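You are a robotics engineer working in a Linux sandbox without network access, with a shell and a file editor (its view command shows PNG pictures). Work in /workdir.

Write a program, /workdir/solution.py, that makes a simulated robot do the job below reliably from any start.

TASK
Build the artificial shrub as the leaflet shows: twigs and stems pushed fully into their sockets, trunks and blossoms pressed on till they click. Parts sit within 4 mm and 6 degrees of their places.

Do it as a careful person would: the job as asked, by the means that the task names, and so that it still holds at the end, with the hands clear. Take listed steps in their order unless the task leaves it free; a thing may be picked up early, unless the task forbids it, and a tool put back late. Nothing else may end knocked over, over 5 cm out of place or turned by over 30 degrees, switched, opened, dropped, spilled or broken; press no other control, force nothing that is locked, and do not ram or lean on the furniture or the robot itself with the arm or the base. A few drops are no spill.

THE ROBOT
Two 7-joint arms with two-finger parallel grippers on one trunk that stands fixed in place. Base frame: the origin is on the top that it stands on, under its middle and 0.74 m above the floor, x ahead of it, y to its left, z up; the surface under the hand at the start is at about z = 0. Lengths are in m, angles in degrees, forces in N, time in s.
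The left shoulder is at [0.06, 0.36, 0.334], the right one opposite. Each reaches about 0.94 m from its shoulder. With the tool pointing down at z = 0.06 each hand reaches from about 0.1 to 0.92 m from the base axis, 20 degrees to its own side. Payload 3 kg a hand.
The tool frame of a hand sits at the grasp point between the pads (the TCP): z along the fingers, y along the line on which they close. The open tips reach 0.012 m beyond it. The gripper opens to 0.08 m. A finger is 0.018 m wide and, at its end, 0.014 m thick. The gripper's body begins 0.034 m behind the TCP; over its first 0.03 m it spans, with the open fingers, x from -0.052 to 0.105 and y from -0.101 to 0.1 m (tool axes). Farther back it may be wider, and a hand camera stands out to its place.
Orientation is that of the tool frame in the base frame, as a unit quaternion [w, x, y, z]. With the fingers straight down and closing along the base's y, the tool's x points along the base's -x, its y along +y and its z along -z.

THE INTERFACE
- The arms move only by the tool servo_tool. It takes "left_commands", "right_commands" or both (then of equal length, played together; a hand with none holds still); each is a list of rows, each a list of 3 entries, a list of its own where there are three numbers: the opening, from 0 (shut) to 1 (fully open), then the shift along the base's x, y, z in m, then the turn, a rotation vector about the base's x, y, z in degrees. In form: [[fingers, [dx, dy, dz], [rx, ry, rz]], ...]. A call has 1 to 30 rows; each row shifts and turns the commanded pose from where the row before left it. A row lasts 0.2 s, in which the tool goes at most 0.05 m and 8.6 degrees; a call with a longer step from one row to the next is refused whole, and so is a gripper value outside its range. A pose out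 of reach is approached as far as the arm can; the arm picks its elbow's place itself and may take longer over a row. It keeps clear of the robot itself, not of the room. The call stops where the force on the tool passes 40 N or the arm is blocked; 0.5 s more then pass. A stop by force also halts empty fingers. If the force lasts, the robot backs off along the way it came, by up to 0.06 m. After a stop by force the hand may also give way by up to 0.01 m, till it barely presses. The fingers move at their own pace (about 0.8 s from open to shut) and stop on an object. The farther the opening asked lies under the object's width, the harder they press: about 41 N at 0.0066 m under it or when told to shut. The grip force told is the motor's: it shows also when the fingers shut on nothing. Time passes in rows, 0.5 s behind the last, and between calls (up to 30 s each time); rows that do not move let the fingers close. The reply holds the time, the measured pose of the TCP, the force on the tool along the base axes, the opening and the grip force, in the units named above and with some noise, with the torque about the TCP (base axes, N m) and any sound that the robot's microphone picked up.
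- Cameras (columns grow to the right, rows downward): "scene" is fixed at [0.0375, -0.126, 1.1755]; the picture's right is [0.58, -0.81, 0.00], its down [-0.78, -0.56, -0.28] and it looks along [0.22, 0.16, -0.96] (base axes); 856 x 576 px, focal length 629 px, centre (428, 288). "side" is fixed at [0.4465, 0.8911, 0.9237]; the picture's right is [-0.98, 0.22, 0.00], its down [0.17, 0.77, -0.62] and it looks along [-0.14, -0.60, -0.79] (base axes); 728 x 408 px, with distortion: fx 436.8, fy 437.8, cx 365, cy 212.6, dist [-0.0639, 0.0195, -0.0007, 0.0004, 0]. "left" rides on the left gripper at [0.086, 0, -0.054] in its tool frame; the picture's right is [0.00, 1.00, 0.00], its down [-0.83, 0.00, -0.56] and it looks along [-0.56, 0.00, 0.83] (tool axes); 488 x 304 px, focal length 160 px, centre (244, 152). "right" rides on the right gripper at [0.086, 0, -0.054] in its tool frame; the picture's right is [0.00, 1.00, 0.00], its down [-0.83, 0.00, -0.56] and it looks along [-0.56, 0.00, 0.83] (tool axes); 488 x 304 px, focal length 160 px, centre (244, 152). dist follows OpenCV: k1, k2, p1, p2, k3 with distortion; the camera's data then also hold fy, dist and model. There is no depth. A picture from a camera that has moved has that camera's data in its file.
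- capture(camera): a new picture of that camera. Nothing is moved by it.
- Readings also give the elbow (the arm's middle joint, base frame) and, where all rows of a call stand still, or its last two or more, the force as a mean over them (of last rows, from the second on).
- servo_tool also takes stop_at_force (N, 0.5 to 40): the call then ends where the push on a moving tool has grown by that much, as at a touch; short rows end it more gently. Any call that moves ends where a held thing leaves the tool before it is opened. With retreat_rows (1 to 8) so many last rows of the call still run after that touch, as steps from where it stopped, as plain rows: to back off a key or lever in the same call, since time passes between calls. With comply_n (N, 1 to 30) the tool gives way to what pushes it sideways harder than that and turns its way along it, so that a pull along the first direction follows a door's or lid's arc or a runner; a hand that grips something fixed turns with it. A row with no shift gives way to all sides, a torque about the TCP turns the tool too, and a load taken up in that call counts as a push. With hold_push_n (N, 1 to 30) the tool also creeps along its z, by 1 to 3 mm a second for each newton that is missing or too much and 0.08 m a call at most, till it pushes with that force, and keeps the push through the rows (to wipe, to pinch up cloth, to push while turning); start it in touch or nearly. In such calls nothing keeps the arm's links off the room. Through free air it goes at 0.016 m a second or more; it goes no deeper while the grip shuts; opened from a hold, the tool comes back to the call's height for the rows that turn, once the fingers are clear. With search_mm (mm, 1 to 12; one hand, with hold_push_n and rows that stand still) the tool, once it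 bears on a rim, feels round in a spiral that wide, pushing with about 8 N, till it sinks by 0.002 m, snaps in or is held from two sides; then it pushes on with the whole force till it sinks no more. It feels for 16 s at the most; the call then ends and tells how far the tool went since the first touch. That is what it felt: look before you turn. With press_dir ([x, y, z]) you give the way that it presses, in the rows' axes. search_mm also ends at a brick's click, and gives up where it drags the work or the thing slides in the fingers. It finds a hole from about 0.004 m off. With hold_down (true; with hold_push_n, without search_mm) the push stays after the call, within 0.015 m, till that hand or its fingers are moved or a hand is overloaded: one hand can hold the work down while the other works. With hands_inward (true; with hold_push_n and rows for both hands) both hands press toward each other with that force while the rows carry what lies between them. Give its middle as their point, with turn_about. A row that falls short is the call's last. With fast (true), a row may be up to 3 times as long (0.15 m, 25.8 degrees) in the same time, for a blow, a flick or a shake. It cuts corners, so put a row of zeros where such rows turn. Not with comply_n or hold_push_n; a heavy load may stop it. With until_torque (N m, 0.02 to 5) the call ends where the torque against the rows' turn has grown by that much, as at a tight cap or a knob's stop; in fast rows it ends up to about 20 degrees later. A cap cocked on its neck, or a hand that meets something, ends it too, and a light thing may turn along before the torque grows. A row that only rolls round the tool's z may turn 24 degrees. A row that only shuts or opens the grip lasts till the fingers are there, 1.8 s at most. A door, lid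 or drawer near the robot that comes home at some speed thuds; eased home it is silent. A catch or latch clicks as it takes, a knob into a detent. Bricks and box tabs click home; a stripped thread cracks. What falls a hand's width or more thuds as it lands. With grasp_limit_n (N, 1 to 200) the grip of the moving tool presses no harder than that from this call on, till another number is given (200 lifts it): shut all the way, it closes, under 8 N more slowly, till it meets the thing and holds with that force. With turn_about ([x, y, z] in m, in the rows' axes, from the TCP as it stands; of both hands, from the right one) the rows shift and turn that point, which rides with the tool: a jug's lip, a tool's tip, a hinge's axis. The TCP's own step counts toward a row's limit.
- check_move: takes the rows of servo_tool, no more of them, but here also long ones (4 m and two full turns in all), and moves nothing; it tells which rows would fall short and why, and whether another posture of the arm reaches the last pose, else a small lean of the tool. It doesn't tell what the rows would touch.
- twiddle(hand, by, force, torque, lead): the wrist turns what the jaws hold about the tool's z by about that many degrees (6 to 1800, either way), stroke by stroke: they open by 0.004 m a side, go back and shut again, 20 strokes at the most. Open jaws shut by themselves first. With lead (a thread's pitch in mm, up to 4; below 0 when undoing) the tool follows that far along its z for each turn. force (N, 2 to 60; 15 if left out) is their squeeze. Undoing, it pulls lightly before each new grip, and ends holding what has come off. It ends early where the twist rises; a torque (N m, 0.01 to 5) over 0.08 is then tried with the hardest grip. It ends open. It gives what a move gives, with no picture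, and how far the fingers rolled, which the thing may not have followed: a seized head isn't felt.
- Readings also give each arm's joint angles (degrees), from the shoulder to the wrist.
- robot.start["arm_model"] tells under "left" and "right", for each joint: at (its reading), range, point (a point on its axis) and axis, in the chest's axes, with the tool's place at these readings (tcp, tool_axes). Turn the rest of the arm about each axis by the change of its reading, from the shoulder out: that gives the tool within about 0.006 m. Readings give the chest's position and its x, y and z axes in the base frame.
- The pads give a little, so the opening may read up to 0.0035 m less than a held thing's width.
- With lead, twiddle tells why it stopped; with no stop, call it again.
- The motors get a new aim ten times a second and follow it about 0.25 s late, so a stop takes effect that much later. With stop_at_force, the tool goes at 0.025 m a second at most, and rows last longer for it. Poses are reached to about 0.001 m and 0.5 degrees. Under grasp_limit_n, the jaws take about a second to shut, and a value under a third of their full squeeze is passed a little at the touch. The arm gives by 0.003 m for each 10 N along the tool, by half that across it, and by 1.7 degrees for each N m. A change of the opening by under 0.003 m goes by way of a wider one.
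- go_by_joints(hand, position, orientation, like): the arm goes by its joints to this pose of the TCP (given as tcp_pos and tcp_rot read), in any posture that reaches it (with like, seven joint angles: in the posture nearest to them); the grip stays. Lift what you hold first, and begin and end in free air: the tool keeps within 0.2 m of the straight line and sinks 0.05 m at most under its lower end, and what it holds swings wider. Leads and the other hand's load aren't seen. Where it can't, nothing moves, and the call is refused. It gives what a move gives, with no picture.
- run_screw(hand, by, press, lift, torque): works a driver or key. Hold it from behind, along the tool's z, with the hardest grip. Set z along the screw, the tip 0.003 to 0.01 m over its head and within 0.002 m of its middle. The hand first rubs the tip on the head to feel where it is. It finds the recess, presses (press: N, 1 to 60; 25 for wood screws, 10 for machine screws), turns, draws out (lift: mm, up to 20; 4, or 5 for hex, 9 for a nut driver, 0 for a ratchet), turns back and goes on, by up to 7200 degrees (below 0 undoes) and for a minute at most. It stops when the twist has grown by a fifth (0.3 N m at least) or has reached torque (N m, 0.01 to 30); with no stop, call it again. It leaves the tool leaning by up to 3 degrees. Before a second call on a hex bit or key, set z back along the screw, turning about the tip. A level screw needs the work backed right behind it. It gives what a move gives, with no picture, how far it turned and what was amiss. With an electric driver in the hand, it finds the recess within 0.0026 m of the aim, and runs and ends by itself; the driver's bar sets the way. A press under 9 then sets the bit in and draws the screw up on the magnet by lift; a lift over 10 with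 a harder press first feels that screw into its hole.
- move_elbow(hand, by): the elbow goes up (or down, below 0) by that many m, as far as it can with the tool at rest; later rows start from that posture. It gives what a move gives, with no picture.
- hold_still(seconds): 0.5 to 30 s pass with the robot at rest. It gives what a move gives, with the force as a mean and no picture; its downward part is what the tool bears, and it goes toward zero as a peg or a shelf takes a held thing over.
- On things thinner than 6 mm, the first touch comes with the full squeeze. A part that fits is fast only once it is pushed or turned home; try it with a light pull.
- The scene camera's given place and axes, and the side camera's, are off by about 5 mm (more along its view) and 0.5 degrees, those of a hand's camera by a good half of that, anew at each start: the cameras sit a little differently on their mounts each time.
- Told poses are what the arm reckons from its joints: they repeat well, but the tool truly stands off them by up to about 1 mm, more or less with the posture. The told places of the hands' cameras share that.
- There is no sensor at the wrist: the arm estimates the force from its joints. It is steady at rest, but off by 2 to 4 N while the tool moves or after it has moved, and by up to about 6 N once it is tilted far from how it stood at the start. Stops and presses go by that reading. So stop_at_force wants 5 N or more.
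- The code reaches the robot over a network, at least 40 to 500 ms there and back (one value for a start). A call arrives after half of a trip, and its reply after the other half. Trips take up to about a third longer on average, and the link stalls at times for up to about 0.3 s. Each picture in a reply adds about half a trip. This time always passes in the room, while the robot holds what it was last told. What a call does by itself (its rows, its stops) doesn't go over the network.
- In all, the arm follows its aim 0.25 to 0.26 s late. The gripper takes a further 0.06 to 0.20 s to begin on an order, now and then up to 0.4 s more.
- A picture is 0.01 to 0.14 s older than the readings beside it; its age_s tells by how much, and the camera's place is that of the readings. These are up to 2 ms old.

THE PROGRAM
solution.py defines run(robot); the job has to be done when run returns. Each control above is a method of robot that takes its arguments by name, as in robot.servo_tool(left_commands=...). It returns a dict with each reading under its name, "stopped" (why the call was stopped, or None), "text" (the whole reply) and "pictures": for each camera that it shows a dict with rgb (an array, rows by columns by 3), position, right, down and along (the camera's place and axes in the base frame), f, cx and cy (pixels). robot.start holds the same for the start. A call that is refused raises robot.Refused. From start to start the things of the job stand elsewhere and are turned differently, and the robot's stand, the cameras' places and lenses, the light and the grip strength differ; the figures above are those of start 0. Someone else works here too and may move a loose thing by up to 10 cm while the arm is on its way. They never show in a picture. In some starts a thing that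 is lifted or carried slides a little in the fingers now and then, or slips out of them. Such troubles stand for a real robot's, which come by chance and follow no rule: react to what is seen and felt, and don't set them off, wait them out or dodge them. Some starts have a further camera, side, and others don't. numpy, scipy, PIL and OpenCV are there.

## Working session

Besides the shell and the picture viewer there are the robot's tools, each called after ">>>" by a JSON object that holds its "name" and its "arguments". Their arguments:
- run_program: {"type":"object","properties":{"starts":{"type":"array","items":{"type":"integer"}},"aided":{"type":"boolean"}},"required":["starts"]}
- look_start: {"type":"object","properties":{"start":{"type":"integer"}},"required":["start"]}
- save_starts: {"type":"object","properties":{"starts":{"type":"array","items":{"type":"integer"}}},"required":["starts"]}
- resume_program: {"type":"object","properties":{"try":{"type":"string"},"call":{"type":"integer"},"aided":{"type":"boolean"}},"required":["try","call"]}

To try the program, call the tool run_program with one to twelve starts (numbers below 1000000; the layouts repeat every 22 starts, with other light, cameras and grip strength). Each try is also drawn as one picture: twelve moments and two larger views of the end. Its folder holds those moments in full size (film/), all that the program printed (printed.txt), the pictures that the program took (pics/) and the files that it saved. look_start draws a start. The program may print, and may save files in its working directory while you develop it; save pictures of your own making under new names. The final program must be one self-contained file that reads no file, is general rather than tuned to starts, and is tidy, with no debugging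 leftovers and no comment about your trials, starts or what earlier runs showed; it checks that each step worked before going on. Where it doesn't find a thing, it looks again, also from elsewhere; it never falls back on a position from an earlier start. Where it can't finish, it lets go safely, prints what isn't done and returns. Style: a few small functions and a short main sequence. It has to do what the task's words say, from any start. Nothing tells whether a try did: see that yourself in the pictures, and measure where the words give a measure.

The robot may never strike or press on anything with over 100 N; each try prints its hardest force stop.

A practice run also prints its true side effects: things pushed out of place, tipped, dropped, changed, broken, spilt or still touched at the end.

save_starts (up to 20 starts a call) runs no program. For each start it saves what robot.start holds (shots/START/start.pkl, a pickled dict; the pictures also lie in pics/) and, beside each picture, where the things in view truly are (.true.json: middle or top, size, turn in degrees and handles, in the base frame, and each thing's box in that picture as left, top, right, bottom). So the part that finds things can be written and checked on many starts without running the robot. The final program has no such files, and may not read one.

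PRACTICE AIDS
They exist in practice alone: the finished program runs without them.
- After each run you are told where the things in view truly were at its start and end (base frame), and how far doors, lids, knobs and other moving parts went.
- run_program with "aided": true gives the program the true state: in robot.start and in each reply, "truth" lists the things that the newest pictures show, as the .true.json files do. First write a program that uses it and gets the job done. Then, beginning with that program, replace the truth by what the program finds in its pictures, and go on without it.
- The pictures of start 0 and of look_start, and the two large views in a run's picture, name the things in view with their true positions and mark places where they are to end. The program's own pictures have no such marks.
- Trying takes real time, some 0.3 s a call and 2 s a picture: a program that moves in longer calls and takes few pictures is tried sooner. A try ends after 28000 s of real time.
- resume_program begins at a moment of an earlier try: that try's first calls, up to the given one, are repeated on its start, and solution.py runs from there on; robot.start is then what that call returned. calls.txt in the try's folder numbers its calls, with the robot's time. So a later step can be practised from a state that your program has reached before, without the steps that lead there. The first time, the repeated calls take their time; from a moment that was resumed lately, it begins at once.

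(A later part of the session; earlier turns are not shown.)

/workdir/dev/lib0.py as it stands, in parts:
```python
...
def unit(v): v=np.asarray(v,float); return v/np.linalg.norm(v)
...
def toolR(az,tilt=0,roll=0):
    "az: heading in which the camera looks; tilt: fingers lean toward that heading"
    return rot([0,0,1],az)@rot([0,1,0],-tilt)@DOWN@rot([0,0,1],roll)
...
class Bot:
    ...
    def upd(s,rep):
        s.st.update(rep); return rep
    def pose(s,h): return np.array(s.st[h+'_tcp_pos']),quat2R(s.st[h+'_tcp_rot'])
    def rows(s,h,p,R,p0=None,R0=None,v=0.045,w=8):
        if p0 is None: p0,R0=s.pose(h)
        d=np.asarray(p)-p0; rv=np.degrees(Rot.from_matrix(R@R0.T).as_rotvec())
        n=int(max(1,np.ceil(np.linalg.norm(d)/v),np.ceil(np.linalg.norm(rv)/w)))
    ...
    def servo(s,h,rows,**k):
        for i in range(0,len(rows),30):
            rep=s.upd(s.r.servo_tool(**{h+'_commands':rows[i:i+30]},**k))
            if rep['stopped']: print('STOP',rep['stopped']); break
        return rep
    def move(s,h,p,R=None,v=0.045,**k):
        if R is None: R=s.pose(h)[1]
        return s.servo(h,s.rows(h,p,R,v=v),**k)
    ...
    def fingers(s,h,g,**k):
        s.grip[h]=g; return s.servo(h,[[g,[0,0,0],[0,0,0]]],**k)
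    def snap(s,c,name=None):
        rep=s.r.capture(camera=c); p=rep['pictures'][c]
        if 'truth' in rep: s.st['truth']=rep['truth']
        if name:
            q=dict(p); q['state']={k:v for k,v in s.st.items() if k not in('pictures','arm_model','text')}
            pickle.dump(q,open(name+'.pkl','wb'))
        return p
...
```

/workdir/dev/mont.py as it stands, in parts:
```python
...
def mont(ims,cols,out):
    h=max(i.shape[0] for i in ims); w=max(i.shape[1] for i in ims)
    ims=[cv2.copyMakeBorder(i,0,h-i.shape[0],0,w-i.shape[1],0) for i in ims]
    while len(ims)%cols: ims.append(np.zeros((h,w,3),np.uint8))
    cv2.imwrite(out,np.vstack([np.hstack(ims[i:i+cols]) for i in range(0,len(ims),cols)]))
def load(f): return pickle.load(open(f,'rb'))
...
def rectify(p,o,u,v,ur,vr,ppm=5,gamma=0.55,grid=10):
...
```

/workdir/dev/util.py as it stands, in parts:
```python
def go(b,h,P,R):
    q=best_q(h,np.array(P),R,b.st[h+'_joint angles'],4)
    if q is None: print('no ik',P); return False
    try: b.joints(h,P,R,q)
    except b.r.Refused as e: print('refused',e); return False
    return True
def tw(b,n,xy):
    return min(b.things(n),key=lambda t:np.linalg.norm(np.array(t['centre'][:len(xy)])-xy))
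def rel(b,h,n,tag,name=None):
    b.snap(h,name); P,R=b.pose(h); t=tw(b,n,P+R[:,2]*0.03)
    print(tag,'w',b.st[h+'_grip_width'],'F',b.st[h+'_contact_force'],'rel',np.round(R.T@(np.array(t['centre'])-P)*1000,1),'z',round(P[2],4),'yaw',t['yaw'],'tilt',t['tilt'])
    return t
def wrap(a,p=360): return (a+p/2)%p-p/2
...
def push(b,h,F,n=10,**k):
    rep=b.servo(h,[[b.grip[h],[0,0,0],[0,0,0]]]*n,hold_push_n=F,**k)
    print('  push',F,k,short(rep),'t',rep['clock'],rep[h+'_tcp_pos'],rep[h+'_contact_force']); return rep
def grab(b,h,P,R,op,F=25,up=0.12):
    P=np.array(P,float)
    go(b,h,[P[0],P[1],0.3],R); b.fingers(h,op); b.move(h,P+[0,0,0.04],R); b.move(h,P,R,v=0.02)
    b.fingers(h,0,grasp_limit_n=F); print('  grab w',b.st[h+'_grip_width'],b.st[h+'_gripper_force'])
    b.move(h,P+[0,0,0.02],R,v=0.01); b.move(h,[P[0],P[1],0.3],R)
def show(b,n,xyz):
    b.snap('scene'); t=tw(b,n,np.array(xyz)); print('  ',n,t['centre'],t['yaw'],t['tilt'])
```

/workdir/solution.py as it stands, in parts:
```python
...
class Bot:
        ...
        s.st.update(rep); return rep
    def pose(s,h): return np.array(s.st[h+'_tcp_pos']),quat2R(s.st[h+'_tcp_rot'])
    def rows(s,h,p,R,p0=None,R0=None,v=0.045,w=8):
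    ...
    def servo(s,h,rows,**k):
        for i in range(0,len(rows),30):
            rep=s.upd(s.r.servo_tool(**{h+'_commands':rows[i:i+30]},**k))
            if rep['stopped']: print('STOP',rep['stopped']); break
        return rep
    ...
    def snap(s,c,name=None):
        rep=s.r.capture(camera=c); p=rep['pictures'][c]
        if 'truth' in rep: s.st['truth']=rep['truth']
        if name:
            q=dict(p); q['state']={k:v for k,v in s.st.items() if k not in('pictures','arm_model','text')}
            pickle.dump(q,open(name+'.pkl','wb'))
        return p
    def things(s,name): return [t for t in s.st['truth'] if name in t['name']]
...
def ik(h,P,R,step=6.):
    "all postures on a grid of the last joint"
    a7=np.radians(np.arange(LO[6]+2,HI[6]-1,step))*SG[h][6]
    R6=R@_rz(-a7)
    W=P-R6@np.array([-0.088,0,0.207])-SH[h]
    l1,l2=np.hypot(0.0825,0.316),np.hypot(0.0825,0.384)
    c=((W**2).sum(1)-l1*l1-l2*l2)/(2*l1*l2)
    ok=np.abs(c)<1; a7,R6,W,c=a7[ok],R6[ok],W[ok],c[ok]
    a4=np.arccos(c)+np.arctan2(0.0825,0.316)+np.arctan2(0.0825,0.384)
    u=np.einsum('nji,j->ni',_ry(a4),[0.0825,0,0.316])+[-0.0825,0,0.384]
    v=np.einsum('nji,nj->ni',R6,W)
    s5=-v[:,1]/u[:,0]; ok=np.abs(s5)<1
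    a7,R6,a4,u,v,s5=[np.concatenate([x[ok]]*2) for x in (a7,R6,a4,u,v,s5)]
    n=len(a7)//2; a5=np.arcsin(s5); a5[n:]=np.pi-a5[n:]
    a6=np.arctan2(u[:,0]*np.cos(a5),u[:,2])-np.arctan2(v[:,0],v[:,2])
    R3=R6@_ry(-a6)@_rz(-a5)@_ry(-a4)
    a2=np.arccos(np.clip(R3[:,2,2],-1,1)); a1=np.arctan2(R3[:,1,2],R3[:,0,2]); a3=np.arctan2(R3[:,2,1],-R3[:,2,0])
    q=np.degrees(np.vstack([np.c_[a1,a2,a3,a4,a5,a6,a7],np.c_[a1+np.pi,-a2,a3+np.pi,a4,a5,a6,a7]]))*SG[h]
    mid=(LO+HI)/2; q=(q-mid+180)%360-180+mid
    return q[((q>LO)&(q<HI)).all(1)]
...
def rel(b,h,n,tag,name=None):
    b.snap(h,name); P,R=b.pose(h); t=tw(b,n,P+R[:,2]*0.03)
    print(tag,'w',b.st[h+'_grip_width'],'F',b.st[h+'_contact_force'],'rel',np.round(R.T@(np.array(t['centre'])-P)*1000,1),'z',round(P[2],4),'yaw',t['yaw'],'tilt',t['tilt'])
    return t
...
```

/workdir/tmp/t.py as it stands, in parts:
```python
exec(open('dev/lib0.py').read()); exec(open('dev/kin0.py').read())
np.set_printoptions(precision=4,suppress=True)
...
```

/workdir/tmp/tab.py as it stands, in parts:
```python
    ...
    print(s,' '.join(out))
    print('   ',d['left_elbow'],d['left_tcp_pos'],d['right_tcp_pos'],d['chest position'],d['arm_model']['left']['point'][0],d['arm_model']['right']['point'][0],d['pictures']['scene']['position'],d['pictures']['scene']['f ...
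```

```bash
cd /workdir; python3 - <<'E'
s=open('dev/lib0.py').read()
s=s.replace("        s.st.update(rep); return rep","""        s.st.update(rep)
        x=[l for l in rep['text'].split('\\n') if not l.startswith(('left_','right_','chest','clock','right joints','left joints','stopped in'))]
        if x: print('  TXT',' | '.join(x)[:300])
        return rep""").replace("print('STOP',rep['stopped'])","print('STOP',rep['stopped'][:70])")
open('dev/lib0.py','w').write(s)
E
cat >> dev/util.py <<'E'
def axisR(a,xh):
    z=-unit(a); x=unit(np.array(xh,float)-z*(z@xh)); return np.c_[x,np.cross(z,x),z]
def sock(base,az,ang,r,z):
    d=np.array([np.cos(np.radians(az)),np.sin(np.radians(az)),0])
    return base+d*r+[0,0,z], d*np.sin(np.radians(ang))+[0,0,np.cos(np.radians(ang))]
E
cat > dev/e6.py <<'E'
def run(robot):
    b=Bot(robot); pot=np.array([0.32,-0.15,0]); b.snap('scene')
    h='left'
    t=tw(b,'leafy',(0.385,0.253)); c=np.array(t['centre']); R=toolR(wrap(t['yaw']+90,180),0)
    grab(b,h,[c[0],c[1],0.14],R,0.6,40); rel(b,h,'leafy','held')
    M,a=sock(pot+[0,0,0.058],90,63,0.035,0.0558)
    L=0.130
    R=axisR(a,[1,0,0])
    go(b,h,M+a*(L+0.03)+[0,0,0.12],R); b.move(h,M+a*(L+0.03),R); b.move(h,M+a*(L+0.004),R); rel(b,h,'leafy','before','tb'); print(b.st['left_joint angles'])
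    b.move(h,M+a*(L-0.025),R,v=0.002,stop_at_force=6); t=rel(b,h,'leafy','touch','tt'); print((b.pose(h)[0]-M)@a-L,t['centre'])
    push(b,h,8,search_mm=4); t=rel(b,h,'leafy','search','ts'); print((b.pose(h)[0]-M)@a-L,t['centre']); show(b,'weighted',pot)
    push(b,h,14,5); t=rel(b,h,'leafy','search','ts'); print((b.pose(h)[0]-M)@a-L,t['centre']); show(b,'weighted',pot)
    b.fingers(h,0.6); b.move(h,b.pose(h)[0]+a*0.06); show(b,'leafy',M)
E
cat dev/lib0.py dev/kin0.py dev/util.py dev/e6.py > solution.py
```

```text
(no output)
```

>>> {"name": "resume_program", "arguments": {"try": "008_start15", "call": 48, "aided": true}}

```text
start 15: the program ran to its end; ended at 104 s after 24 calls; force stops 0; side effects: none; picture: runs/009_start15/film.png
truly, at the start (base frame, m): green moss ring middle [0.276, -0.51, 0.008], turned -68.0 degrees; leafy twig middle [0.385, 0.253, 0.086], turned -45.0 degrees; leafy twig middle [0.385, 0.161, 0.086], turned -45.0 degrees; leafy twig middle [0.385, 0.069, 0.086], turned -45.0 degrees; leafy twig middle [0.447, -0.186, 0.076], turned -1.0 degrees; flower stem middle [0.36, -0.302, 0.055], turned -45.0 degrees; flower stem middle [0.444, -0.426, 0.045], turned 58.0 degrees; flower stem middle [0.251, -0.376, 0.045], turned 107.0 degrees; long lower trunk middle [0.164, -0.044, 0.053], turned 98.0 degrees; short upper trunk middle [0.273, 0.275, 0.04], turned -113.0 degrees; pink camellia blossom middle [0.18, -0.476, 0.015], turned 128.0 degrees; pink camellia blossom middle [0.206, -0.162, 0.015], turned -154.0 degrees; pink camellia blossom middle [0.184, -0.271, 0.015], turned -16.0 degrees; leaflet middle [0.61, -0.504, 0.133], turned -89.0 degrees; stem block middle [0.36, -0.39, 0.013], turned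 -90.0 degrees; weighted white planter middle [0.32, -0.15, 0.04], turned -90.0 degrees
truly, at the end (base frame, m): green moss ring middle [0.32, -0.151, 0.074], turned -69.0 degrees; leafy twig middle [0.323, -0.065, 0.137], turned 93.0 degrees; leafy twig middle [0.376, 0.153, 0.085], turned -78.0 degrees; leafy twig middle [0.377, 0.062, 0.085], turned 17.0 degrees; leafy twig middle [0.447, -0.186, 0.076], turned -1.0 degrees; flower stem middle [0.36, -0.302, 0.055], turned -45.0 degrees; flower stem middle [0.444, -0.426, 0.045], turned 58.0 degrees; flower stem middle [0.251, -0.376, 0.045], turned 107.0 degrees; long lower trunk middle [0.321, -0.151, 0.111], turned 89.0 degrees; short upper trunk middle [0.273, 0.275, 0.04], turned -113.0 degrees; pink camellia blossom middle [0.18, -0.476, 0.015], turned 128.0 degrees; pink camellia blossom middle [0.206, -0.162, 0.015], turned -154.0 degrees; pink camellia blossom middle [0.184, -0.271, 0.015], turned -16.0 degrees; trunk block middle [0.24, 0.08, 0.015], turned -90.0 degrees; twig block middle [0.384, 0.115, 0.013], turned -90.0 degrees; weighted white planter middle [0.321, -0.151, 0.04], turned -91.0 degrees
  grab w 0.02 40.2
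held w 0.0197 F [2.0, -1.7, 0.6] rel [-0.3 -0.5 53.3] z 0.3003 yaw -45.0 tilt 1
refused it found no way there; nothing moved
before w 0.0197 F [0.6, -1.8, 8.9] rel [-0.4 -2.2 51.8] z 0.1745 yaw 90.0 tilt 62
[30.9, -2.5, 12.1, 157.5, 118.5, 48.6, 114.7]
STOP stopped in row 14 (left hand): the force on the tool changed by as muc
touch w 0.0194 F [0.5, 0.7, 0.8] rel [-0.2 -1.2 52.4] z 0.1618 yaw 90.0 tilt 63
-0.022048125123486598 [0.32, -0.065, 0.138]
  TXT the left tool went since the first touch: [0.0018, -0.0051, -0.0002]
  push 8 {'search_mm': 4} the left tool went since the first touch: [0.0018, -0.0051, -0.0002] t 94.0 [0.3228, -0.0234, 0.1611] [0.4, 10.5, 2.4]
search w 0.0171 F [0.4, 10.5, 2.4] rel [-0.4 -0.8 48.9] z 0.1611 yaw 92.0 tilt 63
-0.02691005174666497 [0.322, -0.067, 0.139]
   weighted [0.321, -0.151, 0.041] -91.0 1
  push 14 {}  t 95.8 [0.3227, -0.0237, 0.161] [0.2, 12.7, 5.2]
search w 0.0171 F [0.2, 12.7, 5.2] rel [-0.3 -0.9 48.6] z 0.161 yaw 92.0 tilt 64
-0.027222752753895435 [0.322, -0.067, 0.139]
   weighted [0.321, -0.151, 0.041] -91.0 1
   leafy [0.323, -0.065, 0.137] 93.0 64
```

```bash
cd /workdir
python3 -c "
import sys; sys.path.insert(0,'dev')
from mont import *
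f=lambda n:load(f'runs/006_start15/{n}.pkl')
Z=[0,0,1];X=np.array([1,0,0]);Y=[0,1,0]
o=[.4,0,.33]
ims=[rectify(f('hand-180'),o,X,Z,(-130,130),(-20,300),2.4,0.8,20),rectify(f('hand-90'),o,X,Z,(-130,130),(-20,300),2.4,0.8,20)]
p=load('shots/10/start.pkl')['pictures']['scene']; p2=load('shots/5/start.pkl')['pictures']['scene'];p3=load('shots/2/start.pkl')['pictures']['scene']
ims.append(rectify(p3,[0,0,0],X,Z,(-200,150),(0,1100),0.7,0.7,50))
mont(ims,3,'tmp/a.png')"
```

```text
(no output)
```

View /workdir/tmp/a.png

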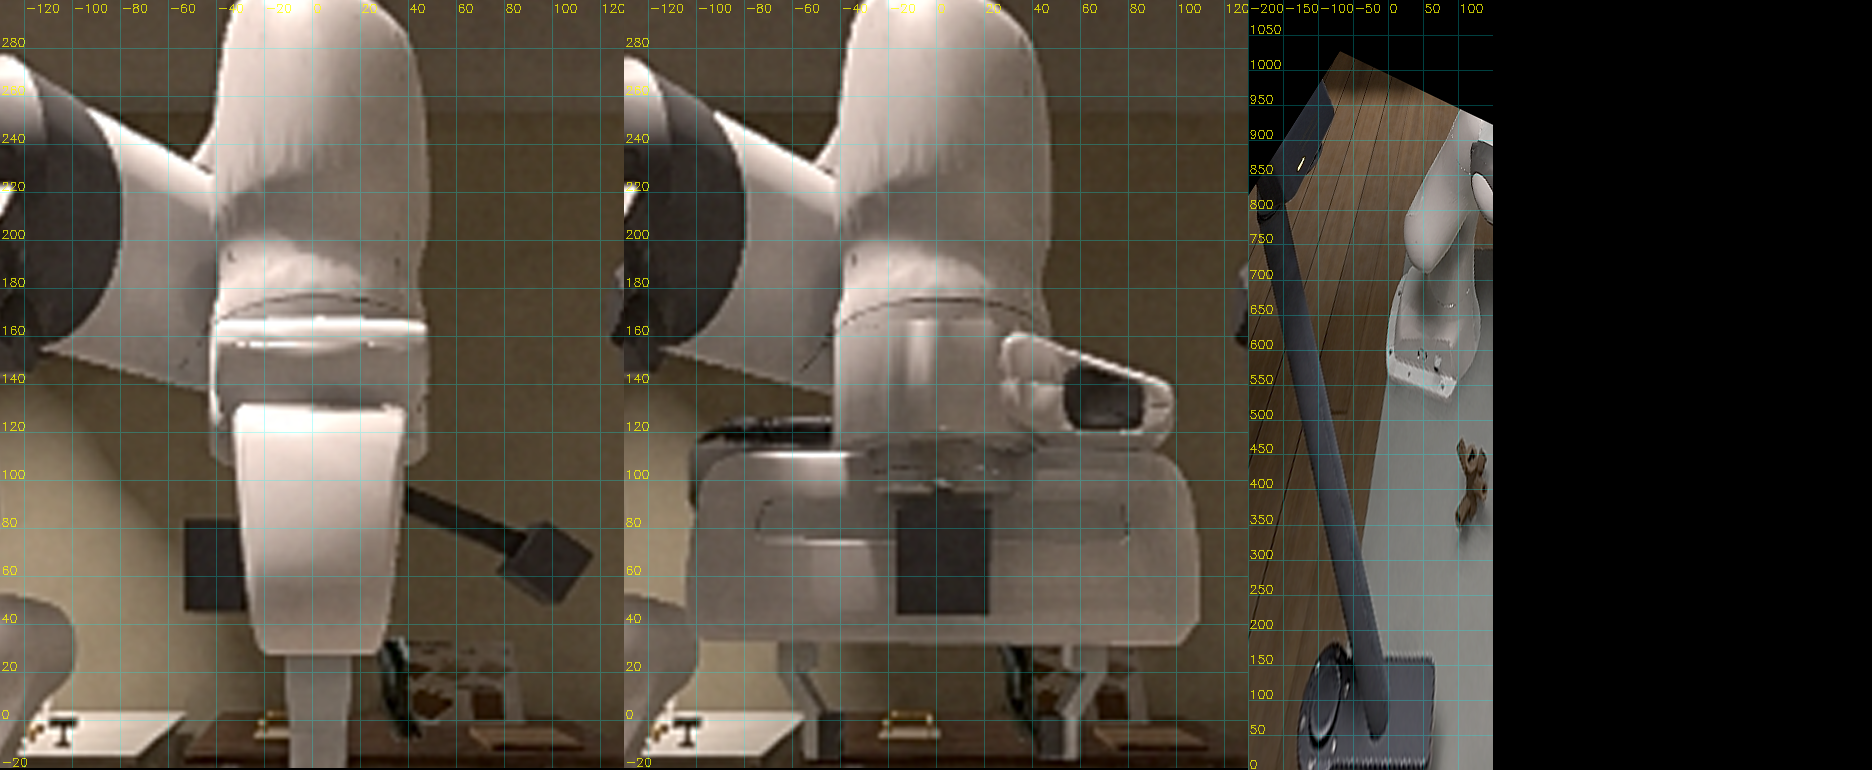

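```bash
cd /workdir; mkdir -p src
cat > src/1_geometry.py <<'E'
"""Builds the artificial shrub: moss ring, lower trunk, twigs, upper trunk, stems, blossoms.

Poses are 4 x 4 matrices in the base frame; lengths are in m and angles in degrees.
"""
import itertools

import cv2
import numpy as np
from scipy import ndimage
from scipy.spatial import cKDTree
from scipy.spatial.transform import Rotation

X, Y, Z = np.eye(3)
RANDOM = np.random.default_rng(0)


class Trouble(Exception):
    """A step did not work."""


# ---------------------------------------------------------------- geometry

def unit(v):
    return np.asarray(v, float) / np.linalg.norm(v)


def shift(x=0.0, y=0.0, z=0.0):
    pose = np.eye(4)
    pose[:3, 3] = x, y, z
    return pose


def turn(axis, degrees):
    pose = np.eye(4)
    pose[:3, :3] = Rotation.from_rotvec(np.radians(degrees) * np.asarray(axis, float)).as_matrix()
    return pose


def inverse(pose):
    return np.linalg.inv(pose)


def carry(pose, points):
    """Points given in the frame of the pose, expressed in the outer frame."""
    return np.asarray(points) @ pose[:3, :3].T + pose[:3, 3]


def rotation_between(a, b):
    """Rotation vector, in degrees, that turns pose a into pose b."""
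    return np.degrees(Rotation.from_matrix(b[:3, :3] @ a[:3, :3].T).as_rotvec())


def angle(u, v):
    return np.degrees(np.arccos(np.clip(unit(u) @ unit(v), -1, 1)))


def thin_out(points, spacing):
    return points[np.unique(np.round(points / spacing).astype(int), axis=0, return_index=True)[1]]


def tube(z0, r0, z1, r1=None, pose=np.eye(4), sides=16):
    """Corners of a cone or cylinder along z, from sizes in mm."""
    a = np.linspace(0, 2 * np.pi, sides, endpoint=False)
    rims = [np.c_[r * np.cos(a), r * np.sin(a), np.full(sides, z)] for z, r in ((z0, r0), (z1, r1 or r0))]
    return carry(pose, np.vstack(rims) / 1000)


def box(xs, ys, zs):
    """Corners of a box, from sizes in mm."""
    return np.array(list(itertools.product(xs, ys, zs))) / 1000


def leaf(heading, foot, tip, width, twist=0.0):
    """Outline of a leaf from its foot to its tip, each given as (radius, height) in mm."""
    along = np.array([tip[0] - foot[0], 0, tip[1] - foot[1]])
    across = turn(unit(along), twist)[:3, 1] * width / 2
    outline = [[foot[0], 0, foot[1]] + t * along + side * w * across
               for t, w in ((0, 0.1), (0.2, 0.7), (0.45, 1), (0.7, 0.75), (1, 0)) for side in (-1, 1)]
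    return carry(turn(Z, heading), np.array(outline) / 1000)


def fill(corners, spacing):
    """Points throughout a convex piece."""
    steps = np.linspace(0, 1, int(np.linalg.norm(np.ptp(corners, axis=0)) / spacing) + 2)[:, None, None, None]
    return thin_out((corners[:, None] * steps + corners[None] * (1 - steps)).reshape(-1, 3), spacing)


E
cat > src/2_parts.py <<'E'
# ---------------------------------------------------------------- the parts
# Each part's frame has its origin at the lower end and z along its axis.

def branch(heading, lean, radius, height):
    """Frame at the mouth of a socket, with z pointing out of it."""
    return turn(Z, heading) @ shift(radius, 0, height) @ turn(Y, lean)


TWIG_MOUTHS = [branch(h, 63, 0.035, 0.0548) for h in (0, 180)] + [branch(h, 52, 0.031, 0.088) for h in (90, 270)]
STEM_MOUTHS = [branch(h, 45, 0.029, 0.047) for h in (0, 180)] + [shift(z=0.080)]
STEM_BODY = [tube(0, 4, 18), tube(18, 6, 42), tube(42, 6, 49, 2.5)]
TWIG_LEAVES = [(0, 48, 38, 72), (90, 60, 39, 94), (0, 75, 38, 116), (90, 92, 31, 132), (0, 108, 17, 151)]

SHAPES = {
    'planter': [('white', tube(0, 54, 60, 62, sides=32)), ('white', tube(60, 64.5, 70, sides=32)),
                ('yellow', tube(66, 12, 80))],
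    'ring': [('green', np.vstack([turn(Z, a)[:3, :3] @ [r, 0, z] for a in (b, b + 20) for r in (0.014, 0.027)
                                  for z in (0, 0.016)])) for b in range(0, 360, 20)],
    'lower': [('grey', box((-6.5, 6.5), (-4, 4), (0, 22))), ('brown', tube(22, 11.3, 34, 9.7)),
              ('brown', tube(34, 9.7, 80)), ('brown', tube(80, 9.7, 86, 11)), ('brown', tube(86, 11, 106))]
             + [('brown', tube(-35, 7.5, 0, pose=mouth)) for mouth in TWIG_MOUTHS],
    'upper': [('grey', box((-6, 6), (-4, 4), (0, 16))), ('brown', tube(16, 10.5, 26, 8.5)),
              ('brown', tube(26, 8.5, 80, 7.5))]
             + [('brown', tube(-35, 7.5, 0, pose=mouth)) for mouth in STEM_MOUTHS[:2]],
    'twig': [('brown', piece) for piece in STEM_BODY + [tube(49, 2.5, 112)]]
            + [('green', leaf(h + half, (2, z0), (r, z1), 24)) for h, z0, r, z1 in TWIG_LEAVES for half in (0, 180)],
    'stem': [('green', piece) for piece in STEM_BODY + [tube(49, 2.5, 72), tube(72, 2.5, 76, 5.2), tube(76, 5.2, 79)]]
            + [('white', tube(79, 3.2, 89))]
            + [('green', leaf(h, (2, 52), (35, 65), 18)) for h in range(0, 360, 90)],
    'blossom': [('green', tube(0, 12.5, 12)), ('pink', tube(11, 12, 15, 23)), ('pink', tube(15, 20, 25, 11)),
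                ('yellow', tube(24, 5, 29, 4))],
}
CLOUDS = {kind: thin_out(np.vstack([fill(c, 0.004) for _, c in shape]), 0.004) for kind, shape in SHAPES.items()}


class Thing:
    def __init__(self, kind, pose):
        self.kind, self.pose = kind, pose

    def cloud(self):
        return carry(self.pose, CLOUDS[self.kind])


E
cat > src/3_arms.py <<'E'
# ---------------------------------------------------------------- the arms

DOWN = turn(Y, 180)
UPPER_ARM, FOREARM, WRIST_TO_TCP = np.array([[0.0825, 0, 0.316], [-0.0825, 0, 0.384], [-0.088, 0, 0.207]])
POLE = np.vstack([np.linspace((-0.015, 0, 0.08, 0.025), (-0.17, 0, 0.8, 0.025), 24), (-0.15, 0, 0.88, 0.12),
                  np.linspace((-0.1, 0, 0.04, 0.055), (0.025, 0, 0.04, 0.055), 5)])


def about(axis, radians):
    return Rotation.from_rotvec(np.multiply.outer(radians, axis)).as_matrix()


def hand_balls(width):
    """The hand as balls (x, y, z, radius) in the tool frame."""
    balls = [(x, y, -0.046, 0.013) for x in (-0.008, 0.008) for y in np.linspace(-0.09, 0.09, 11)]
    balls += [(0, y, -0.063, 0.026) for y in np.linspace(-0.078, 0.078, 7)]
    balls += [(0, y, -0.088, 0.03) for y in np.linspace(-0.075, 0.075, 7)]
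    balls += [(-0.038, 0, -0.056, 0.019), (-0.038, 0, -0.072, 0.019), (0.093, 0, -0.065, 0.019),
              (0.066, 0, -0.076, 0.009), (0.048, 0, -0.083, 0.009), (0, 0.07, -0.125, 0.03), (0, -0.07, -0.125, 0.03)]
    balls += [(0, 0, z, 0.048) for z in (-0.14, -0.175, -0.21, -0.25)]
    for side in (-1, 1):
        balls += [(x, side * (width / 2 + 0.007), z, 0.0072) for x in (-0.003, 0.003) for z in (0.0055, -0.004)]
        balls += [(0, side * (width / 2 + 0.013), -0.016, 0.011), (0, side * (width / 2 + 0.017), -0.027, 0.012)]
    return np.array(balls)


def gap_between(a, b):
    """Least gap between two sets of balls; the first may be a stack of sets."""
    distance = np.sqrt(np.maximum((a[..., :3] ** 2).sum(-1)[..., None] + (b[..., :3] ** 2).sum(-1)[..., None, :]
                                  - 2 * a[..., :3] @ np.swapaxes(b[..., :3], -1, -2), 0))
    return (distance - a[..., 3, None] - b[..., None, :, 3]).min((-1, -2))


class Obstacles:
    """What a hand has to keep clear of: the table, points on things, and balls for the rest of the robot."""

    def __init__(self, points, balls):
        self.tree, self.balls = cKDTree(points), balls

    def gap(self, balls):
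        distance = self.tree.query(balls[..., :3], distance_upper_bound=0.12)[0] - 0.002
        return (np.minimum(distance, balls[..., 2] + 0.003) - balls[..., 3]).min(-1)


class Arm:
    def __init__(self, robot, name):
        self.robot, self.name = robot, name
        model = robot.start['arm_model'][name]
        self.low, self.high = np.array(model['range']).T
        self.shoulder = np.add(robot.start['chest position'], model['point'][0])
        self.mirror = np.sign(model['axis'][0][2])
        self.signs = np.where(np.arange(7) % 2, 1, self.mirror)
        self.opening, self.load, self.grasp = 1.0, None, None
        self.read(robot.start)

    def read(self, reply):
        self.pose = shift(*reply[self.name + '_tcp_pos'])
        self.pose[:3, :3] = Rotation.from_quat(np.roll(reply[self.name + '_tcp_rot'], -1)).as_matrix()
        self.joints = np.array(reply[self.name + '_joint angles'])
        self.width = reply[self.name + '_grip_width']
        self.force = np.array(reply[self.name + '_contact_force'])
        if self.load:
            self.load.pose = self.pose @ inverse(self.grasp)
        return reply

    def postures(self, pose):
        """All joint angles that reach the pose, on a grid of the last joint."""
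        a7 = np.radians(np.arange(self.low[6] + 2, self.high[6], 4)) * self.mirror
        r6 = pose[:3, :3] @ about(Z, -a7)
        wrist = pose[:3, 3] - r6 @ WRIST_TO_TCP - self.shoulder
        l1, l2 = np.linalg.norm(UPPER_ARM), np.linalg.norm(FOREARM)
        with np.errstate(invalid='ignore', divide='ignore'):
            a4 = (np.arccos(((wrist ** 2).sum(1) - l1 ** 2 - l2 ** 2) / (2 * l1 * l2))
                  + np.arcsin(UPPER_ARM[0] / l1) - np.arcsin(FOREARM[0] / l2))
            ux = UPPER_ARM[0] * np.cos(a4) - UPPER_ARM[2] * np.sin(a4) + FOREARM[0]
            uz = UPPER_ARM[0] * np.sin(a4) + UPPER_ARM[2] * np.cos(a4) + FOREARM[2]
            v = np.einsum('nji,nj->ni', r6, wrist)
            a5 = np.arcsin(-v[:, 1] / ux)
        found = np.flatnonzero(np.isfinite(a5))
        if not len(found):
            return np.empty((0, 7))
        a5 = np.r_[a5[found], np.pi - a5[found]]
        a4, a7, r6, ux, uz, v = (value[np.r_[found, found]] for value in (a4, a7, r6, ux, uz, v))
        a6 = np.arctan2(ux * np.cos(a5), uz) - np.arctan2(v[:, 0], v[:, 2])
        r3 = r6 @ about(Y, -a6) @ about(Z, -a5) @ about(Y, -a4)
        a1, a2 = np.arctan2(r3[:, 1, 2], r3[:, 0, 2]), np.arccos(np.clip(r3[:, 2, 2], -1, 1))
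        a3 = np.arctan2(r3[:, 2, 1], -r3[:, 2, 0])
        q = np.vstack([np.c_[a1, a2, a3, a4, a5, a6, a7], np.c_[a1 + np.pi, -a2, a3 + np.pi, a4, a5, a6, a7]])
        middle = (self.low + self.high) / 2
        q = (np.degrees(q) * self.signs - middle + 180) % 360 - 180 + middle
        return q[self.leeway(q) > 3]

    def leeway(self, q):
        return np.minimum(q - self.low, self.high - q).min(-1)

    def body(self, q):
        """For each row of joint angles: the tool's pose, and balls for the column, upper arm and forearm."""
        a = np.radians(np.atleast_2d(q)) * self.signs
        r2 = about(Z, a[:, 0]) @ about(Y, a[:, 1])
        r3 = r2 @ about(Z, a[:, 2])
        r4 = r3 @ about(Y, a[:, 3])
        r5 = r4 @ about(Z, a[:, 4])
        r6 = r5 @ about(Y, a[:, 5])
        shoulder = np.tile(self.shoulder, (len(a), 1))
        elbow = shoulder + r3 @ UPPER_ARM
        wrist = elbow + r4 @ FOREARM
        tool = np.tile(np.eye(4), (len(a), 1, 1))
        tool[:, :3, :3], tool[:, :3, 3] = r6 @ about(Z, a[:, 6]), wrist + r6 @ WRIST_TO_TCP

        def balls(origin, axes, *rows):
            rows = np.array(rows) * (1, self.mirror, 1, 1)
            return np.dstack([origin[:, None] + rows[:, :3] @ np.swapaxes(axes, 1, 2), np.tile(rows[:, 3], (len(a), 1))])

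        column = balls(shoulder, np.tile(np.eye(3), (len(a), 1, 1)), (-0.07, 0, -0.3, 0.09), (0, 0, -0.29, 0.075),
                       (0, 0, -0.23, 0.065), (0, 0, -0.17, 0.06), (0, 0, -0.11, 0.062), (0, 0, -0.06, 0.065))
        turret = balls(shoulder, about(Z, a[:, 0]), (0, -0.07, 0, 0.062), (0, 0.07, 0, 0.062), (0, 0, 0, 0.06))
        upper = np.hstack([balls(shoulder, r2, (0, 0.03, 0.07, 0.06), (0, 0, 0.13, 0.06), (0, 0, 0.19, 0.06)),
                           balls(elbow, r3, (-0.06, 0, -0.07, 0.062), (0, -0.055, 0, 0.06), (0, 0.055, 0, 0.06),
                                 (0, 0, 0, 0.06))])
        fore = np.hstack([balls(wrist, r5, (0, 0, -0.3, 0.062), (0, 0, -0.24, 0.06), (0, 0.03, -0.19, 0.055),
                                (0, 0.07, -0.14, 0.04), (0, 0.08, -0.1, 0.04), (0, 0.08, -0.05, 0.045),
                                (0, 0.075, 0, 0.055), (0, 0.01, 0, 0.053)),
                          balls(wrist, r6, (-0.045, 0, 0, 0.052))])
        return tool, np.hstack([column, turret]), upper, fore

    def tool_balls(self, width=None, load=None):
        """The hand and its load, a (kind, grasp) pair, as balls in the tool frame."""
        balls = hand_balls(self.width if width is None else width)
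        if load:
            points = carry(inverse(load[1]), thin_out(CLOUDS[load[0]], 0.009))
            balls = np.vstack([balls, np.c_[points, np.full(len(points), 0.002)]])
        return balls

    def own_balls(self):
        return self.tool_balls(load=self.load and (self.load.kind, self.grasp))

    def all_balls(self):
        tool, *links = self.body(self.joints)
        return np.hstack(links + [placed(tool, self.own_balls())])[0]

    def gaps(self, q, balls, obstacles):
        """The least gap, for each row of joint angles, with these balls riding on the tool."""
        tool, column, upper, fore = self.body(q)
        hand = placed(tool, balls)
        links = np.hstack([upper, fore])
        return np.min([obstacles.gap(hand), obstacles.gap(links) - 0.01,
                       gap_between(np.hstack([links, hand]), obstacles.balls) - 0.01,
                       gap_between(hand, np.hstack([column, upper])), gap_between(fore[:, 3:], column) + 0.01,
                       gap_between(hand[:, balls[:, 2] > -0.12], fore[:, :6]) + 0.02], axis=0)

    def plan(self, poses, balls, obstacles, margin):
        """The cost and first posture of the best way through poses that follow each other closely, or None."""
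        q = first = self.postures(poses[0])
        if not len(q) or obstacles.gap(placed(np.array(poses), balls)).min() < margin:
            return None
        cost = np.abs(q - self.joints).mean(1) / 100 - self.body(q)[2][:, -1, 2]
        chain = [q]
        for pose in poses[1:]:
            options = self.postures(pose)
            if not len(options):
                return None
            distance = np.abs(q[:, None] - options).max(-1)
            q = options[distance.argmin(1)]
            cost += np.where(distance.min(1) > 30, np.inf, distance.min(1) / 60)
            chain.append(q)
        chain = np.array(chain)
        cost += np.maximum(20 - self.leeway(chain).min(0), 0) ** 2 / 150
        for i in np.argsort(cost)[:24:2]:
            if np.isfinite(cost[i]) and self.gaps(chain[:, i], balls, obstacles).min() > margin:
                return cost[i], first[i]
        return None

    def route(self, goal, obstacles):
        """Joint waypoints to the goal, by growing a tree from each end and shortening what they find."""
        balls, ends = self.own_balls(), np.array([self.joints, goal])
        end_gaps = self.gaps(ends, balls, obstacles) - 0.003

        def free(a, b):
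            q = np.linspace(a, b, int(np.abs(b - a).max() / 2.5) + 2)
            path = self.body(q)[0][:, :3, 3]
            strays = np.linalg.norm(path - np.linspace(path[0], path[-1], len(q)), axis=1).max() > 0.12
            if strays or path[:, 2].min() < min(path[0, 2], path[-1, 2]) - 0.035:
                return False
            needed = np.minimum((end_gaps + np.abs(q[:, None] - ends).max(-1) * 0.0008).min(1), 0.03)
            return all((self.gaps(q[part], balls, obstacles) > needed[part]).all()
                       for part in (np.s_[2::6], np.s_[:]) if len(q[part]))

        paths = [[[ends[0]]], [[ends[1]]]]
        for step in range(1500):
            own, other = paths[step % 2], paths[1 - step % 2]
            newest = own[-1]
            for path in sorted(other, key=lambda p: np.abs(p[-1] - newest[-1]).sum())[:2]:
                if free(newest[-1], path[-1]):
                    way = newest + path[::-1]
                    return shorten(way[::-1] if step % 2 else way, free)[1:]
            aim = RANDOM.uniform(self.low + 8, self.high - 8)
            if RANDOM.random() < 0.7:
                aim = np.clip(ends[0] + RANDOM.random() * (ends[1] - ends[0]) + RANDOM.normal(0, 20, 7),
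                              self.low + 5, self.high - 5)
            path = min(other, key=lambda p: np.abs(p[-1] - aim).sum())
            new = path[-1] + (aim - path[-1]) * min(1, RANDOM.uniform(10, 50) / np.abs(aim - path[-1]).max())
            if free(path[-1], new):
                other.append(path + [new])
        raise Trouble(f'no free way for the {self.name} arm')

    def travel(self, goal, obstacles):
        """Go by the joints to a posture, round the obstacles."""
        for _ in range(4):
            try:
                for q in self.route(goal, obstacles):
                    pose = self.body(q)[0][0]
                    reply = self.read(self.robot.go_by_joints(
                        hand=self.name, position=pose[:3, 3].tolist(), like=q.tolist(),
                        orientation=np.roll(Rotation.from_matrix(pose[:3, :3]).as_quat(), 1).tolist()))
                    if reply['stopped']:
                        raise Trouble(reply['stopped'])
                    if np.abs(self.joints - q).max() > 5:
                        break
                else:
                    return
            except self.robot.Refused as refusal:
                print('refused', refusal, self.joints, q)
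        raise Trouble(f'the {self.name} arm did not get to its place')

    def servo(self, rows, **options):
        rows = [[self.opening, list(map(float, step)), list(map(float, spin))] for step, spin in rows]
        return self.read(self.robot.servo_tool(**{self.name + '_commands': rows}, **options))

    def glide(self, pose, step=0.03, **options):
        """Move the tool in a straight line."""
        way, spin = pose[:3, 3] - self.pose[:3, 3], rotation_between(self.pose, pose)
        count = int(min(max(np.linalg.norm(way) / step, np.linalg.norm(spin) / 6) + 1, 30))
        return self.servo([(way / count, spin / count)] * count, **options)

    def rest(self, rows=1, **options):
        return self.servo([(0 * X, 0 * X)] * rows, **options)

    def set_fingers(self, width, **options):
        self.opening = float(np.clip(width / 0.08, 0, 1))
        return self.rest(**options)


def placed(tools, balls):
    """The balls of a tool frame at each of the tool's poses."""
    centres = balls[:, :3] @ np.swapaxes(tools[:, :3, :3], 1, 2) + tools[:, None, :3, 3]
    return np.dstack([centres, np.tile(balls[:, 3], (len(tools), 1))])


def shorten(way, free):
    for _ in range(2):
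        dense = [q for a, b in zip(way, way[1:]) for q in (a, (a + b) / 2)] + [way[-1]]
        way, at = [dense[0]], 0
        while at < len(dense) - 1:
            at = next(i for i in range(len(dense) - 1, at, -1) if i == at + 1 or free(dense[at], dense[i]))
            way.append(dense[at])
        way.reverse()
    return way


E
cat > dev/build.sh <<'E'
#!/bin/bash
cd /workdir; cat src/*.py "$@" > solution.py; python3 -c "import ast;ast.parse(open('solution.py').read())"
E
chmod +x dev/build.sh
cat > dev/aid.py <<'E'
# ---- development aids
import time, pickle
np.set_printoptions(precision=4,suppress=True,linewidth=200)
KIND={'green moss ring':'ring','leafy twig':'twig','flower stem':'stem','long lower trunk':'lower','short upper trunk':'upper','pink camellia blossom':'blossom','weighted white planter':'planter'}
HEIGHT={'ring':.016,'twig':.152,'stem':.089,'lower':.106,'upper':.08,'blossom':.029,'planter':.08}
def true_things(truth):
    out=[]
    for t in truth:
        if t['name'] in KIND:
            k=KIND[t['name']]; th=Thing(k,shift(*t['centre'])@turn(Z,t['yaw'])@shift(z=-HEIGHT[k]/2)); th.t=t; out.append(th)
    return out
def true_extra(truth):
    pts=[]
    for t in truth:
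        T=shift(t['centre'][0],t['centre'][1],0)@turn(Z,t['yaw'])
        if t['name']=='leaflet':
            g=np.mgrid[-.21:.211:.01,0:1.01:.03].reshape(2,-1).T
            pts.append(carry(T,np.c_[g[:,0],-.0965+.15*g[:,1],.265*g[:,1]]))
        if 'block' in t['name']:
            s=t['size']; g=np.mgrid[-s[0]/2:s[0]/2+.001:.005,-s[1]/2:s[1]/2+.001:.005].reshape(2,-1).T
            pts.append(carry(T,np.c_[g,np.full(len(g),s[2])]))
    return pts
def extra_text(rep):
    return ' | '.join(l for l in rep['text'].split('\n') if not l.startswith(('left_','right_','chest','clock','right joints','left joints')))[:300]
E
cat > dev/e7.py <<'E'
class Cell:
    def __init__(s,robot):
        s.robot=robot; s.arms={n:Arm(robot,n) for n in('left','right')}; s.extra={}; s.refresh()
    def refresh(s,cam='scene',name=None):
        rep=s.robot.capture(camera=cam); s.truth=rep['truth']; s.things=true_things(s.truth)
        if name: pickle.dump(dict(rep['pictures'][cam],truth=s.truth,tool={n:a.pose for n,a in s.arms.items()},width={n:a.width for n,a in s.arms.items()}),open(name+'.pkl','wb'))
        for t in s.truth:
            if 'block' in t['name'] or (t['name']=='leaflet' and t['centre'][0]<.7): s.extra[t['name']]=t
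        for t in s.things:
            if t.kind=='planter': s.pot=t
    def near(s,kind,p): return min((t for t in s.things if t.kind==kind),key=lambda t:np.linalg.norm(np.array(t.t['centre'][:len(p)])-p))
    def obstacles(s,arm,without=()):
        other=[a for a in s.arms.values() if a is not arm][0]
        pts=[t.cloud() for t in s.things+[s.pot] if t not in without and t.t['tilt']==0]+true_extra(s.extra.values())+[t.cloud() for t in s.built]
        return Obstacles(np.vstack(pts),np.vstack([POLE,other.all_balls()]))
    def go(s,arm,poses,margin=0.004,without=(),balls=None):
        ob=s.obstacles(arm,without); t=time.time()
        p=arm.plan(poses,arm.own_balls() if balls is None else balls,ob,margin)
        if p is None: return False
        arm.travel(p[1],ob); print('  go',arm.name,'cost %.2f'%p[0],p[1].round(),'err',np.abs(arm.joints-p[1]).max().round(1),'%.1fs'%(time.time()-t)); return True
    def pick(s,arm,th,grasps,width,F=40):
        for G in grasps:
            T=th.pose@G; pre=T@shift(z=-0.07)
            if arm.plan([pre,T],arm.tool_balls(width),s.obstacles(arm,[th]),0.002): break
        else: raise Trouble('no grasp')
        arm.set_fingers(width); assert s.go(arm,[pre]); arm.glide(T,0.015); arm.set_fingers(0,grasp_limit_n=F); print('  width',arm.width)
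        arm.load,arm.grasp=th,G; arm.glide(shift(z=0.03)@T,0.01); arm.glide(shift(z=0.08)@T)
        s.things.remove(th)
    def tell(s,arm,kind,tag,name=None):
        s.refresh(arm.name,name); t=s.near(kind,arm.pose[:3,3]+arm.pose[:3,2]*0.03); s.things.remove(t)
        print('  ',tag,'w',arm.width,'F',arm.force,'rel',(carry(inverse(arm.pose),t.t['centre'])*1000).round(1),t.t['centre'],t.t['yaw'],t.t['tilt'],'pot',s.pot.t['centre'],s.pot.t['yaw'],s.pot.t['tilt'])
    def insert(s,arm,seat,depth,spins,tag,over=0.004,pull=True):
        th=arm.load
        for sp in spins:
            T=seat@turn(Z,sp)@arm.grasp; ax=seat[:3,2]
            at=lambda d:shift(*(ax*d))@T
            ob=s.obstacles(arm)
            if arm.plan([at(depth+.04),at(0)],arm.tool_balls(),ob,0.002) and s.go(arm,[at(depth+.04)]): break
        else: raise Trouble('no insertion')
        arm.glide(at(depth+0.004)); s.tell(arm,th.kind,'before spin %d'%sp,tag+'_before')
        d=depth+0.004
        while d>-over:
            d-=0.002 if d<0.0061 else 0.004
            rep=arm.glide(at(d),0.002); r2=arm.rest(3); print('    d %.1f at %.1f'%(d*1000,(arm.pose[:3,3]-T[:3,3])@ax*1000),'Fax %.1f'%(arm.force@ax),arm.force,extra_text(rep),extra_text(r2))
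            if arm.force@ax>9: break
        s.tell(arm,th.kind,'pushed',tag+'_in')
        if pull:
            for i in range(2):
                rep=arm.glide(shift(*(ax*0.0015))@arm.pose,0.001); arm.rest(3); print('    pull at %.1f'%((arm.pose[:3,3]-T[:3,3])@ax*1000),'Fax %.1f'%(arm.force@ax),extra_text(rep))
            s.tell(arm,th.kind,'pulled'); arm.glide(T,0.001)
        arm.load=None; arm.set_fingers(arm.width+0.02); s.tell(arm,th.kind,'let go'); arm.glide(arm.pose@shift(z=-0.06)); s.built.append(th)
def run(robot):
    c=Cell(robot); c.built=[]; L,R=c.arms['left'],c.arms['right']
    c.pot=Thing('planter',shift(.32,-.15,0)@turn(Z,-90)); c.pot.t=dict(tilt=0,centre=0,yaw=0)
    low=shift(.32,-.15,.058)@turn(Z,90)
    tg=[shift(z=0.13)@turn(Z,a)@DOWN for a in (90,-90)]
    for i,(xy,arm) in enumerate((((.447,-.186),R),((.385,.253),L),((.385,.161),L),((.385,.069),L))):
        c.refresh(); print('twig',i)
        c.pick(arm,c.near('twig',xy),tg,0.048)
        c.insert(arm,low@TWIG_MOUTHS[[1,0,3,2][i]]@shift(z=-0.02),0.02,(0,180,90,270,45,135,225,315),f'twig{i}')
        c.go(arm,[shift(.35,.5*(1 if arm is L else -1),.45)@DOWN])
E
dev/build.sh dev/aid.py dev/e7.py
```

```text
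(no output)
```

>>> {"name": "resume_program", "arguments": {"try": "008_start15", "call": 48, "aided": true}}

```text
start 15: the program crashed; ended at 220 s after 134 calls; force stops 0; side effects: fc twig2 is still touched; picture: runs/010_start15/film.png
truly, at the start (base frame, m): green moss ring middle [0.276, -0.51, 0.008], turned -68.0 degrees; leafy twig middle [0.385, 0.253, 0.086], turned -45.0 degrees; leafy twig middle [0.385, 0.161, 0.086], turned -45.0 degrees; leafy twig middle [0.385, 0.069, 0.086], turned -45.0 degrees; leafy twig middle [0.447, -0.186, 0.076], turned -1.0 degrees; flower stem middle [0.36, -0.302, 0.055], turned -45.0 degrees; flower stem middle [0.444, -0.426, 0.045], turned 58.0 degrees; flower stem middle [0.251, -0.376, 0.045], turned 107.0 degrees; long lower trunk middle [0.164, -0.044, 0.053], turned 98.0 degrees; short upper trunk middle [0.273, 0.275, 0.04], turned -113.0 degrees; pink camellia blossom middle [0.18, -0.476, 0.015], turned 128.0 degrees; pink camellia blossom middle [0.206, -0.162, 0.015], turned -154.0 degrees; pink camellia blossom middle [0.184, -0.271, 0.015], turned -16.0 degrees; leaflet middle [0.61, -0.504, 0.133], turned -89.0 degrees; stem block middle [0.36, -0.39, 0.013], turned -90.0 degrees; weighted white planter middle [0.32, -0.15, 0.04], turned -90.0 degrees
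truly, at the end (base frame, m): green moss ring middle [0.319, -0.15, 0.074], turned -68.0 degrees; leafy twig middle [0.319, -0.064, 0.136], turned 66.0 degrees; leafy twig middle [0.397, -0.149, 0.179], turned -18.0 degrees; leafy twig middle [0.386, 0.068, 0.166], turned -44.0 degrees; leafy twig middle [0.269, -0.229, 0.023], turned -140.0 degrees; flower stem middle [0.36, -0.302, 0.055], turned -45.0 degrees; flower stem middle [0.444, -0.426, 0.045], turned 58.0 degrees; flower stem middle [0.251, -0.376, 0.045], turned 107.0 degrees; long lower trunk middle [0.32, -0.15, 0.111], turned 90.0 degrees; pink camellia blossom middle [0.18, -0.476, 0.015], turned 128.0 degrees; pink camellia blossom middle [0.206, -0.162, 0.015], turned -154.0 degrees; pink camellia blossom middle [0.184, -0.271, 0.015], turned -16.0 degrees; twig block middle [0.386, 0.114, 0.013], turned -90.0 degrees; trunk block middle [0.24, 0.08, 0.015], turned -90.0 degrees; weighted white planter middle [0.32, -0.15, 0.04], turned -90.0 degrees; leaflet middle [0.61, -0.504, 0.133], turned -89.0 degrees
  
    d -2.0 at -1.3 Fax 4.9 [2.5 4.  3. ]  
    d -4.0 at -1.5 Fax 9.9 [1.9 8.7 4.8]  
   pushed w 0.0197 F [1.9 8.7 4.8] rel [ 0.6 -0.3 52.5] [0.321, -0.065, 0.138] 90.0 63 pot [0.32, -0.15, 0.04] -90.0 0
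    pull at -1.7 Fax 5.4 
    pull at -1.6 Fax 0.0 
   pulled w 0.0194 F [ 1.9  0.1 -0.1] rel [ 0.7 -0.3 52.4] [0.32, -0.065, 0.138] 90.0 63 pot [0.32, -0.15, 0.04] -90.0 0
   let go w 0.0394 F [ 1.8  0.  -0.6] rel [-0.4 -1.  53.5] [0.32, -0.065, 0.138] 80.0 63 pot [0.32, -0.15, 0.04] -90.0 0
  go left cost 0.11 [-57. -48.  22. 139.  16.  86. -43.] err 3.3 3.1s
twig 2
  go left cost -0.26 [-30. -36.  65. 155.  43.  51.  45.] err 1.8 1.0s
  width 0.0206
  go left cost 1.32 [  16.   86.   94.   38.  -42.  121. -199.] err 4.3 5.3s
   before spin 0 w 0.02 F [ 2.5  0.4 -1.1] rel [ 0.8  0.4 52.8] [0.415, -0.151, 0.196] -1.0 52 pot [0.32, -0.15, 0.04] -90.0 0
    d 20.0 at 19.9 Fax 1.2 [ 2.2  0.2 -0.9]  
    d 16.0 at 16.3 Fax 2.0 [ 3.   0.8 -0.6]  
    d 12.0 at 11.9 Fax 1.9 [2.3 0.9 0.2]  
    d 8.0 at 7.5 Fax 2.7 [3.4 0.9 0. ]  
    d 4.0 at 4.7 Fax 2.5 [ 3.7  0.4 -0.7]  
    d 2.0 at 2.2 Fax 1.8 [ 3.1  1.2 -1. ]  
    d 0.0 at -0.0 Fax 1.3 [ 2.7  0.5 -1.4]  
    d -2.0 at -1.1 Fax 4.4 [4.7 0.5 1.1]  
    d -4.0 at -1.4 Fax 9.1 [8.  0.5 4.6]  
   pushed w 0.0194 F [8.  0.5 4.6] rel [-0.1  0.7 52.4] [0.395, -0.15, 0.181] -1.0 52 pot [0.32, -0.15, 0.04] -90.0 0
    pull at -1.7 Fax 6.8 
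    pull at -1.6 Fax 3.6 
   pulled w 0.0191 F [3.  0.5 2. ] rel [ 0.   0.5 51.4] [0.396, -0.15, 0.181] -1.0 52 pot [0.32, -0.15, 0.04] -90.0 0
   let go w 0.0389 F [ 3.   0.1 -0.2] rel [-0.2  0.7 53.4] [0.395, -0.15, 0.181] -7.0 52 pot [0.32, -0.15, 0.04] -90.0 0
  go left cost 0.23 [-13. -44.  -9. 140.  -6.  84. -19.] err 0.2 2.4s
twig 3
  go left cost -0.32 [ 31.  -8.  11. 148.   2.  40. -95.] err 0.4 1.1s
  width 0.0203
Traceback (most recent call last):
  File "solution.py", line 473, in run
    c.insert(arm,low@TWIG_MOUTHS[[1,0,3,2][i]]@shift(z=-0.02),0.02,(0,180,90,270,45,135,225,315),f'twig{i}')
    ~~~~~~~~^^^^^^^^^^^^^^^^^^^^^^^^^^^^^^^^^^^^^^^^^^^^^^^^^^^^^^^^^^^^^^^^^^^^^^^^^^^^^^^^^^^^^^^^^^^^^^^^
  File "solution.py", line 452, in insert
    else: raise Trouble('no insertion')
          ^^^^^^^^^^^^^^^^^^^^^^^^^^^^^
<run_path>.Trouble: no insertion
```

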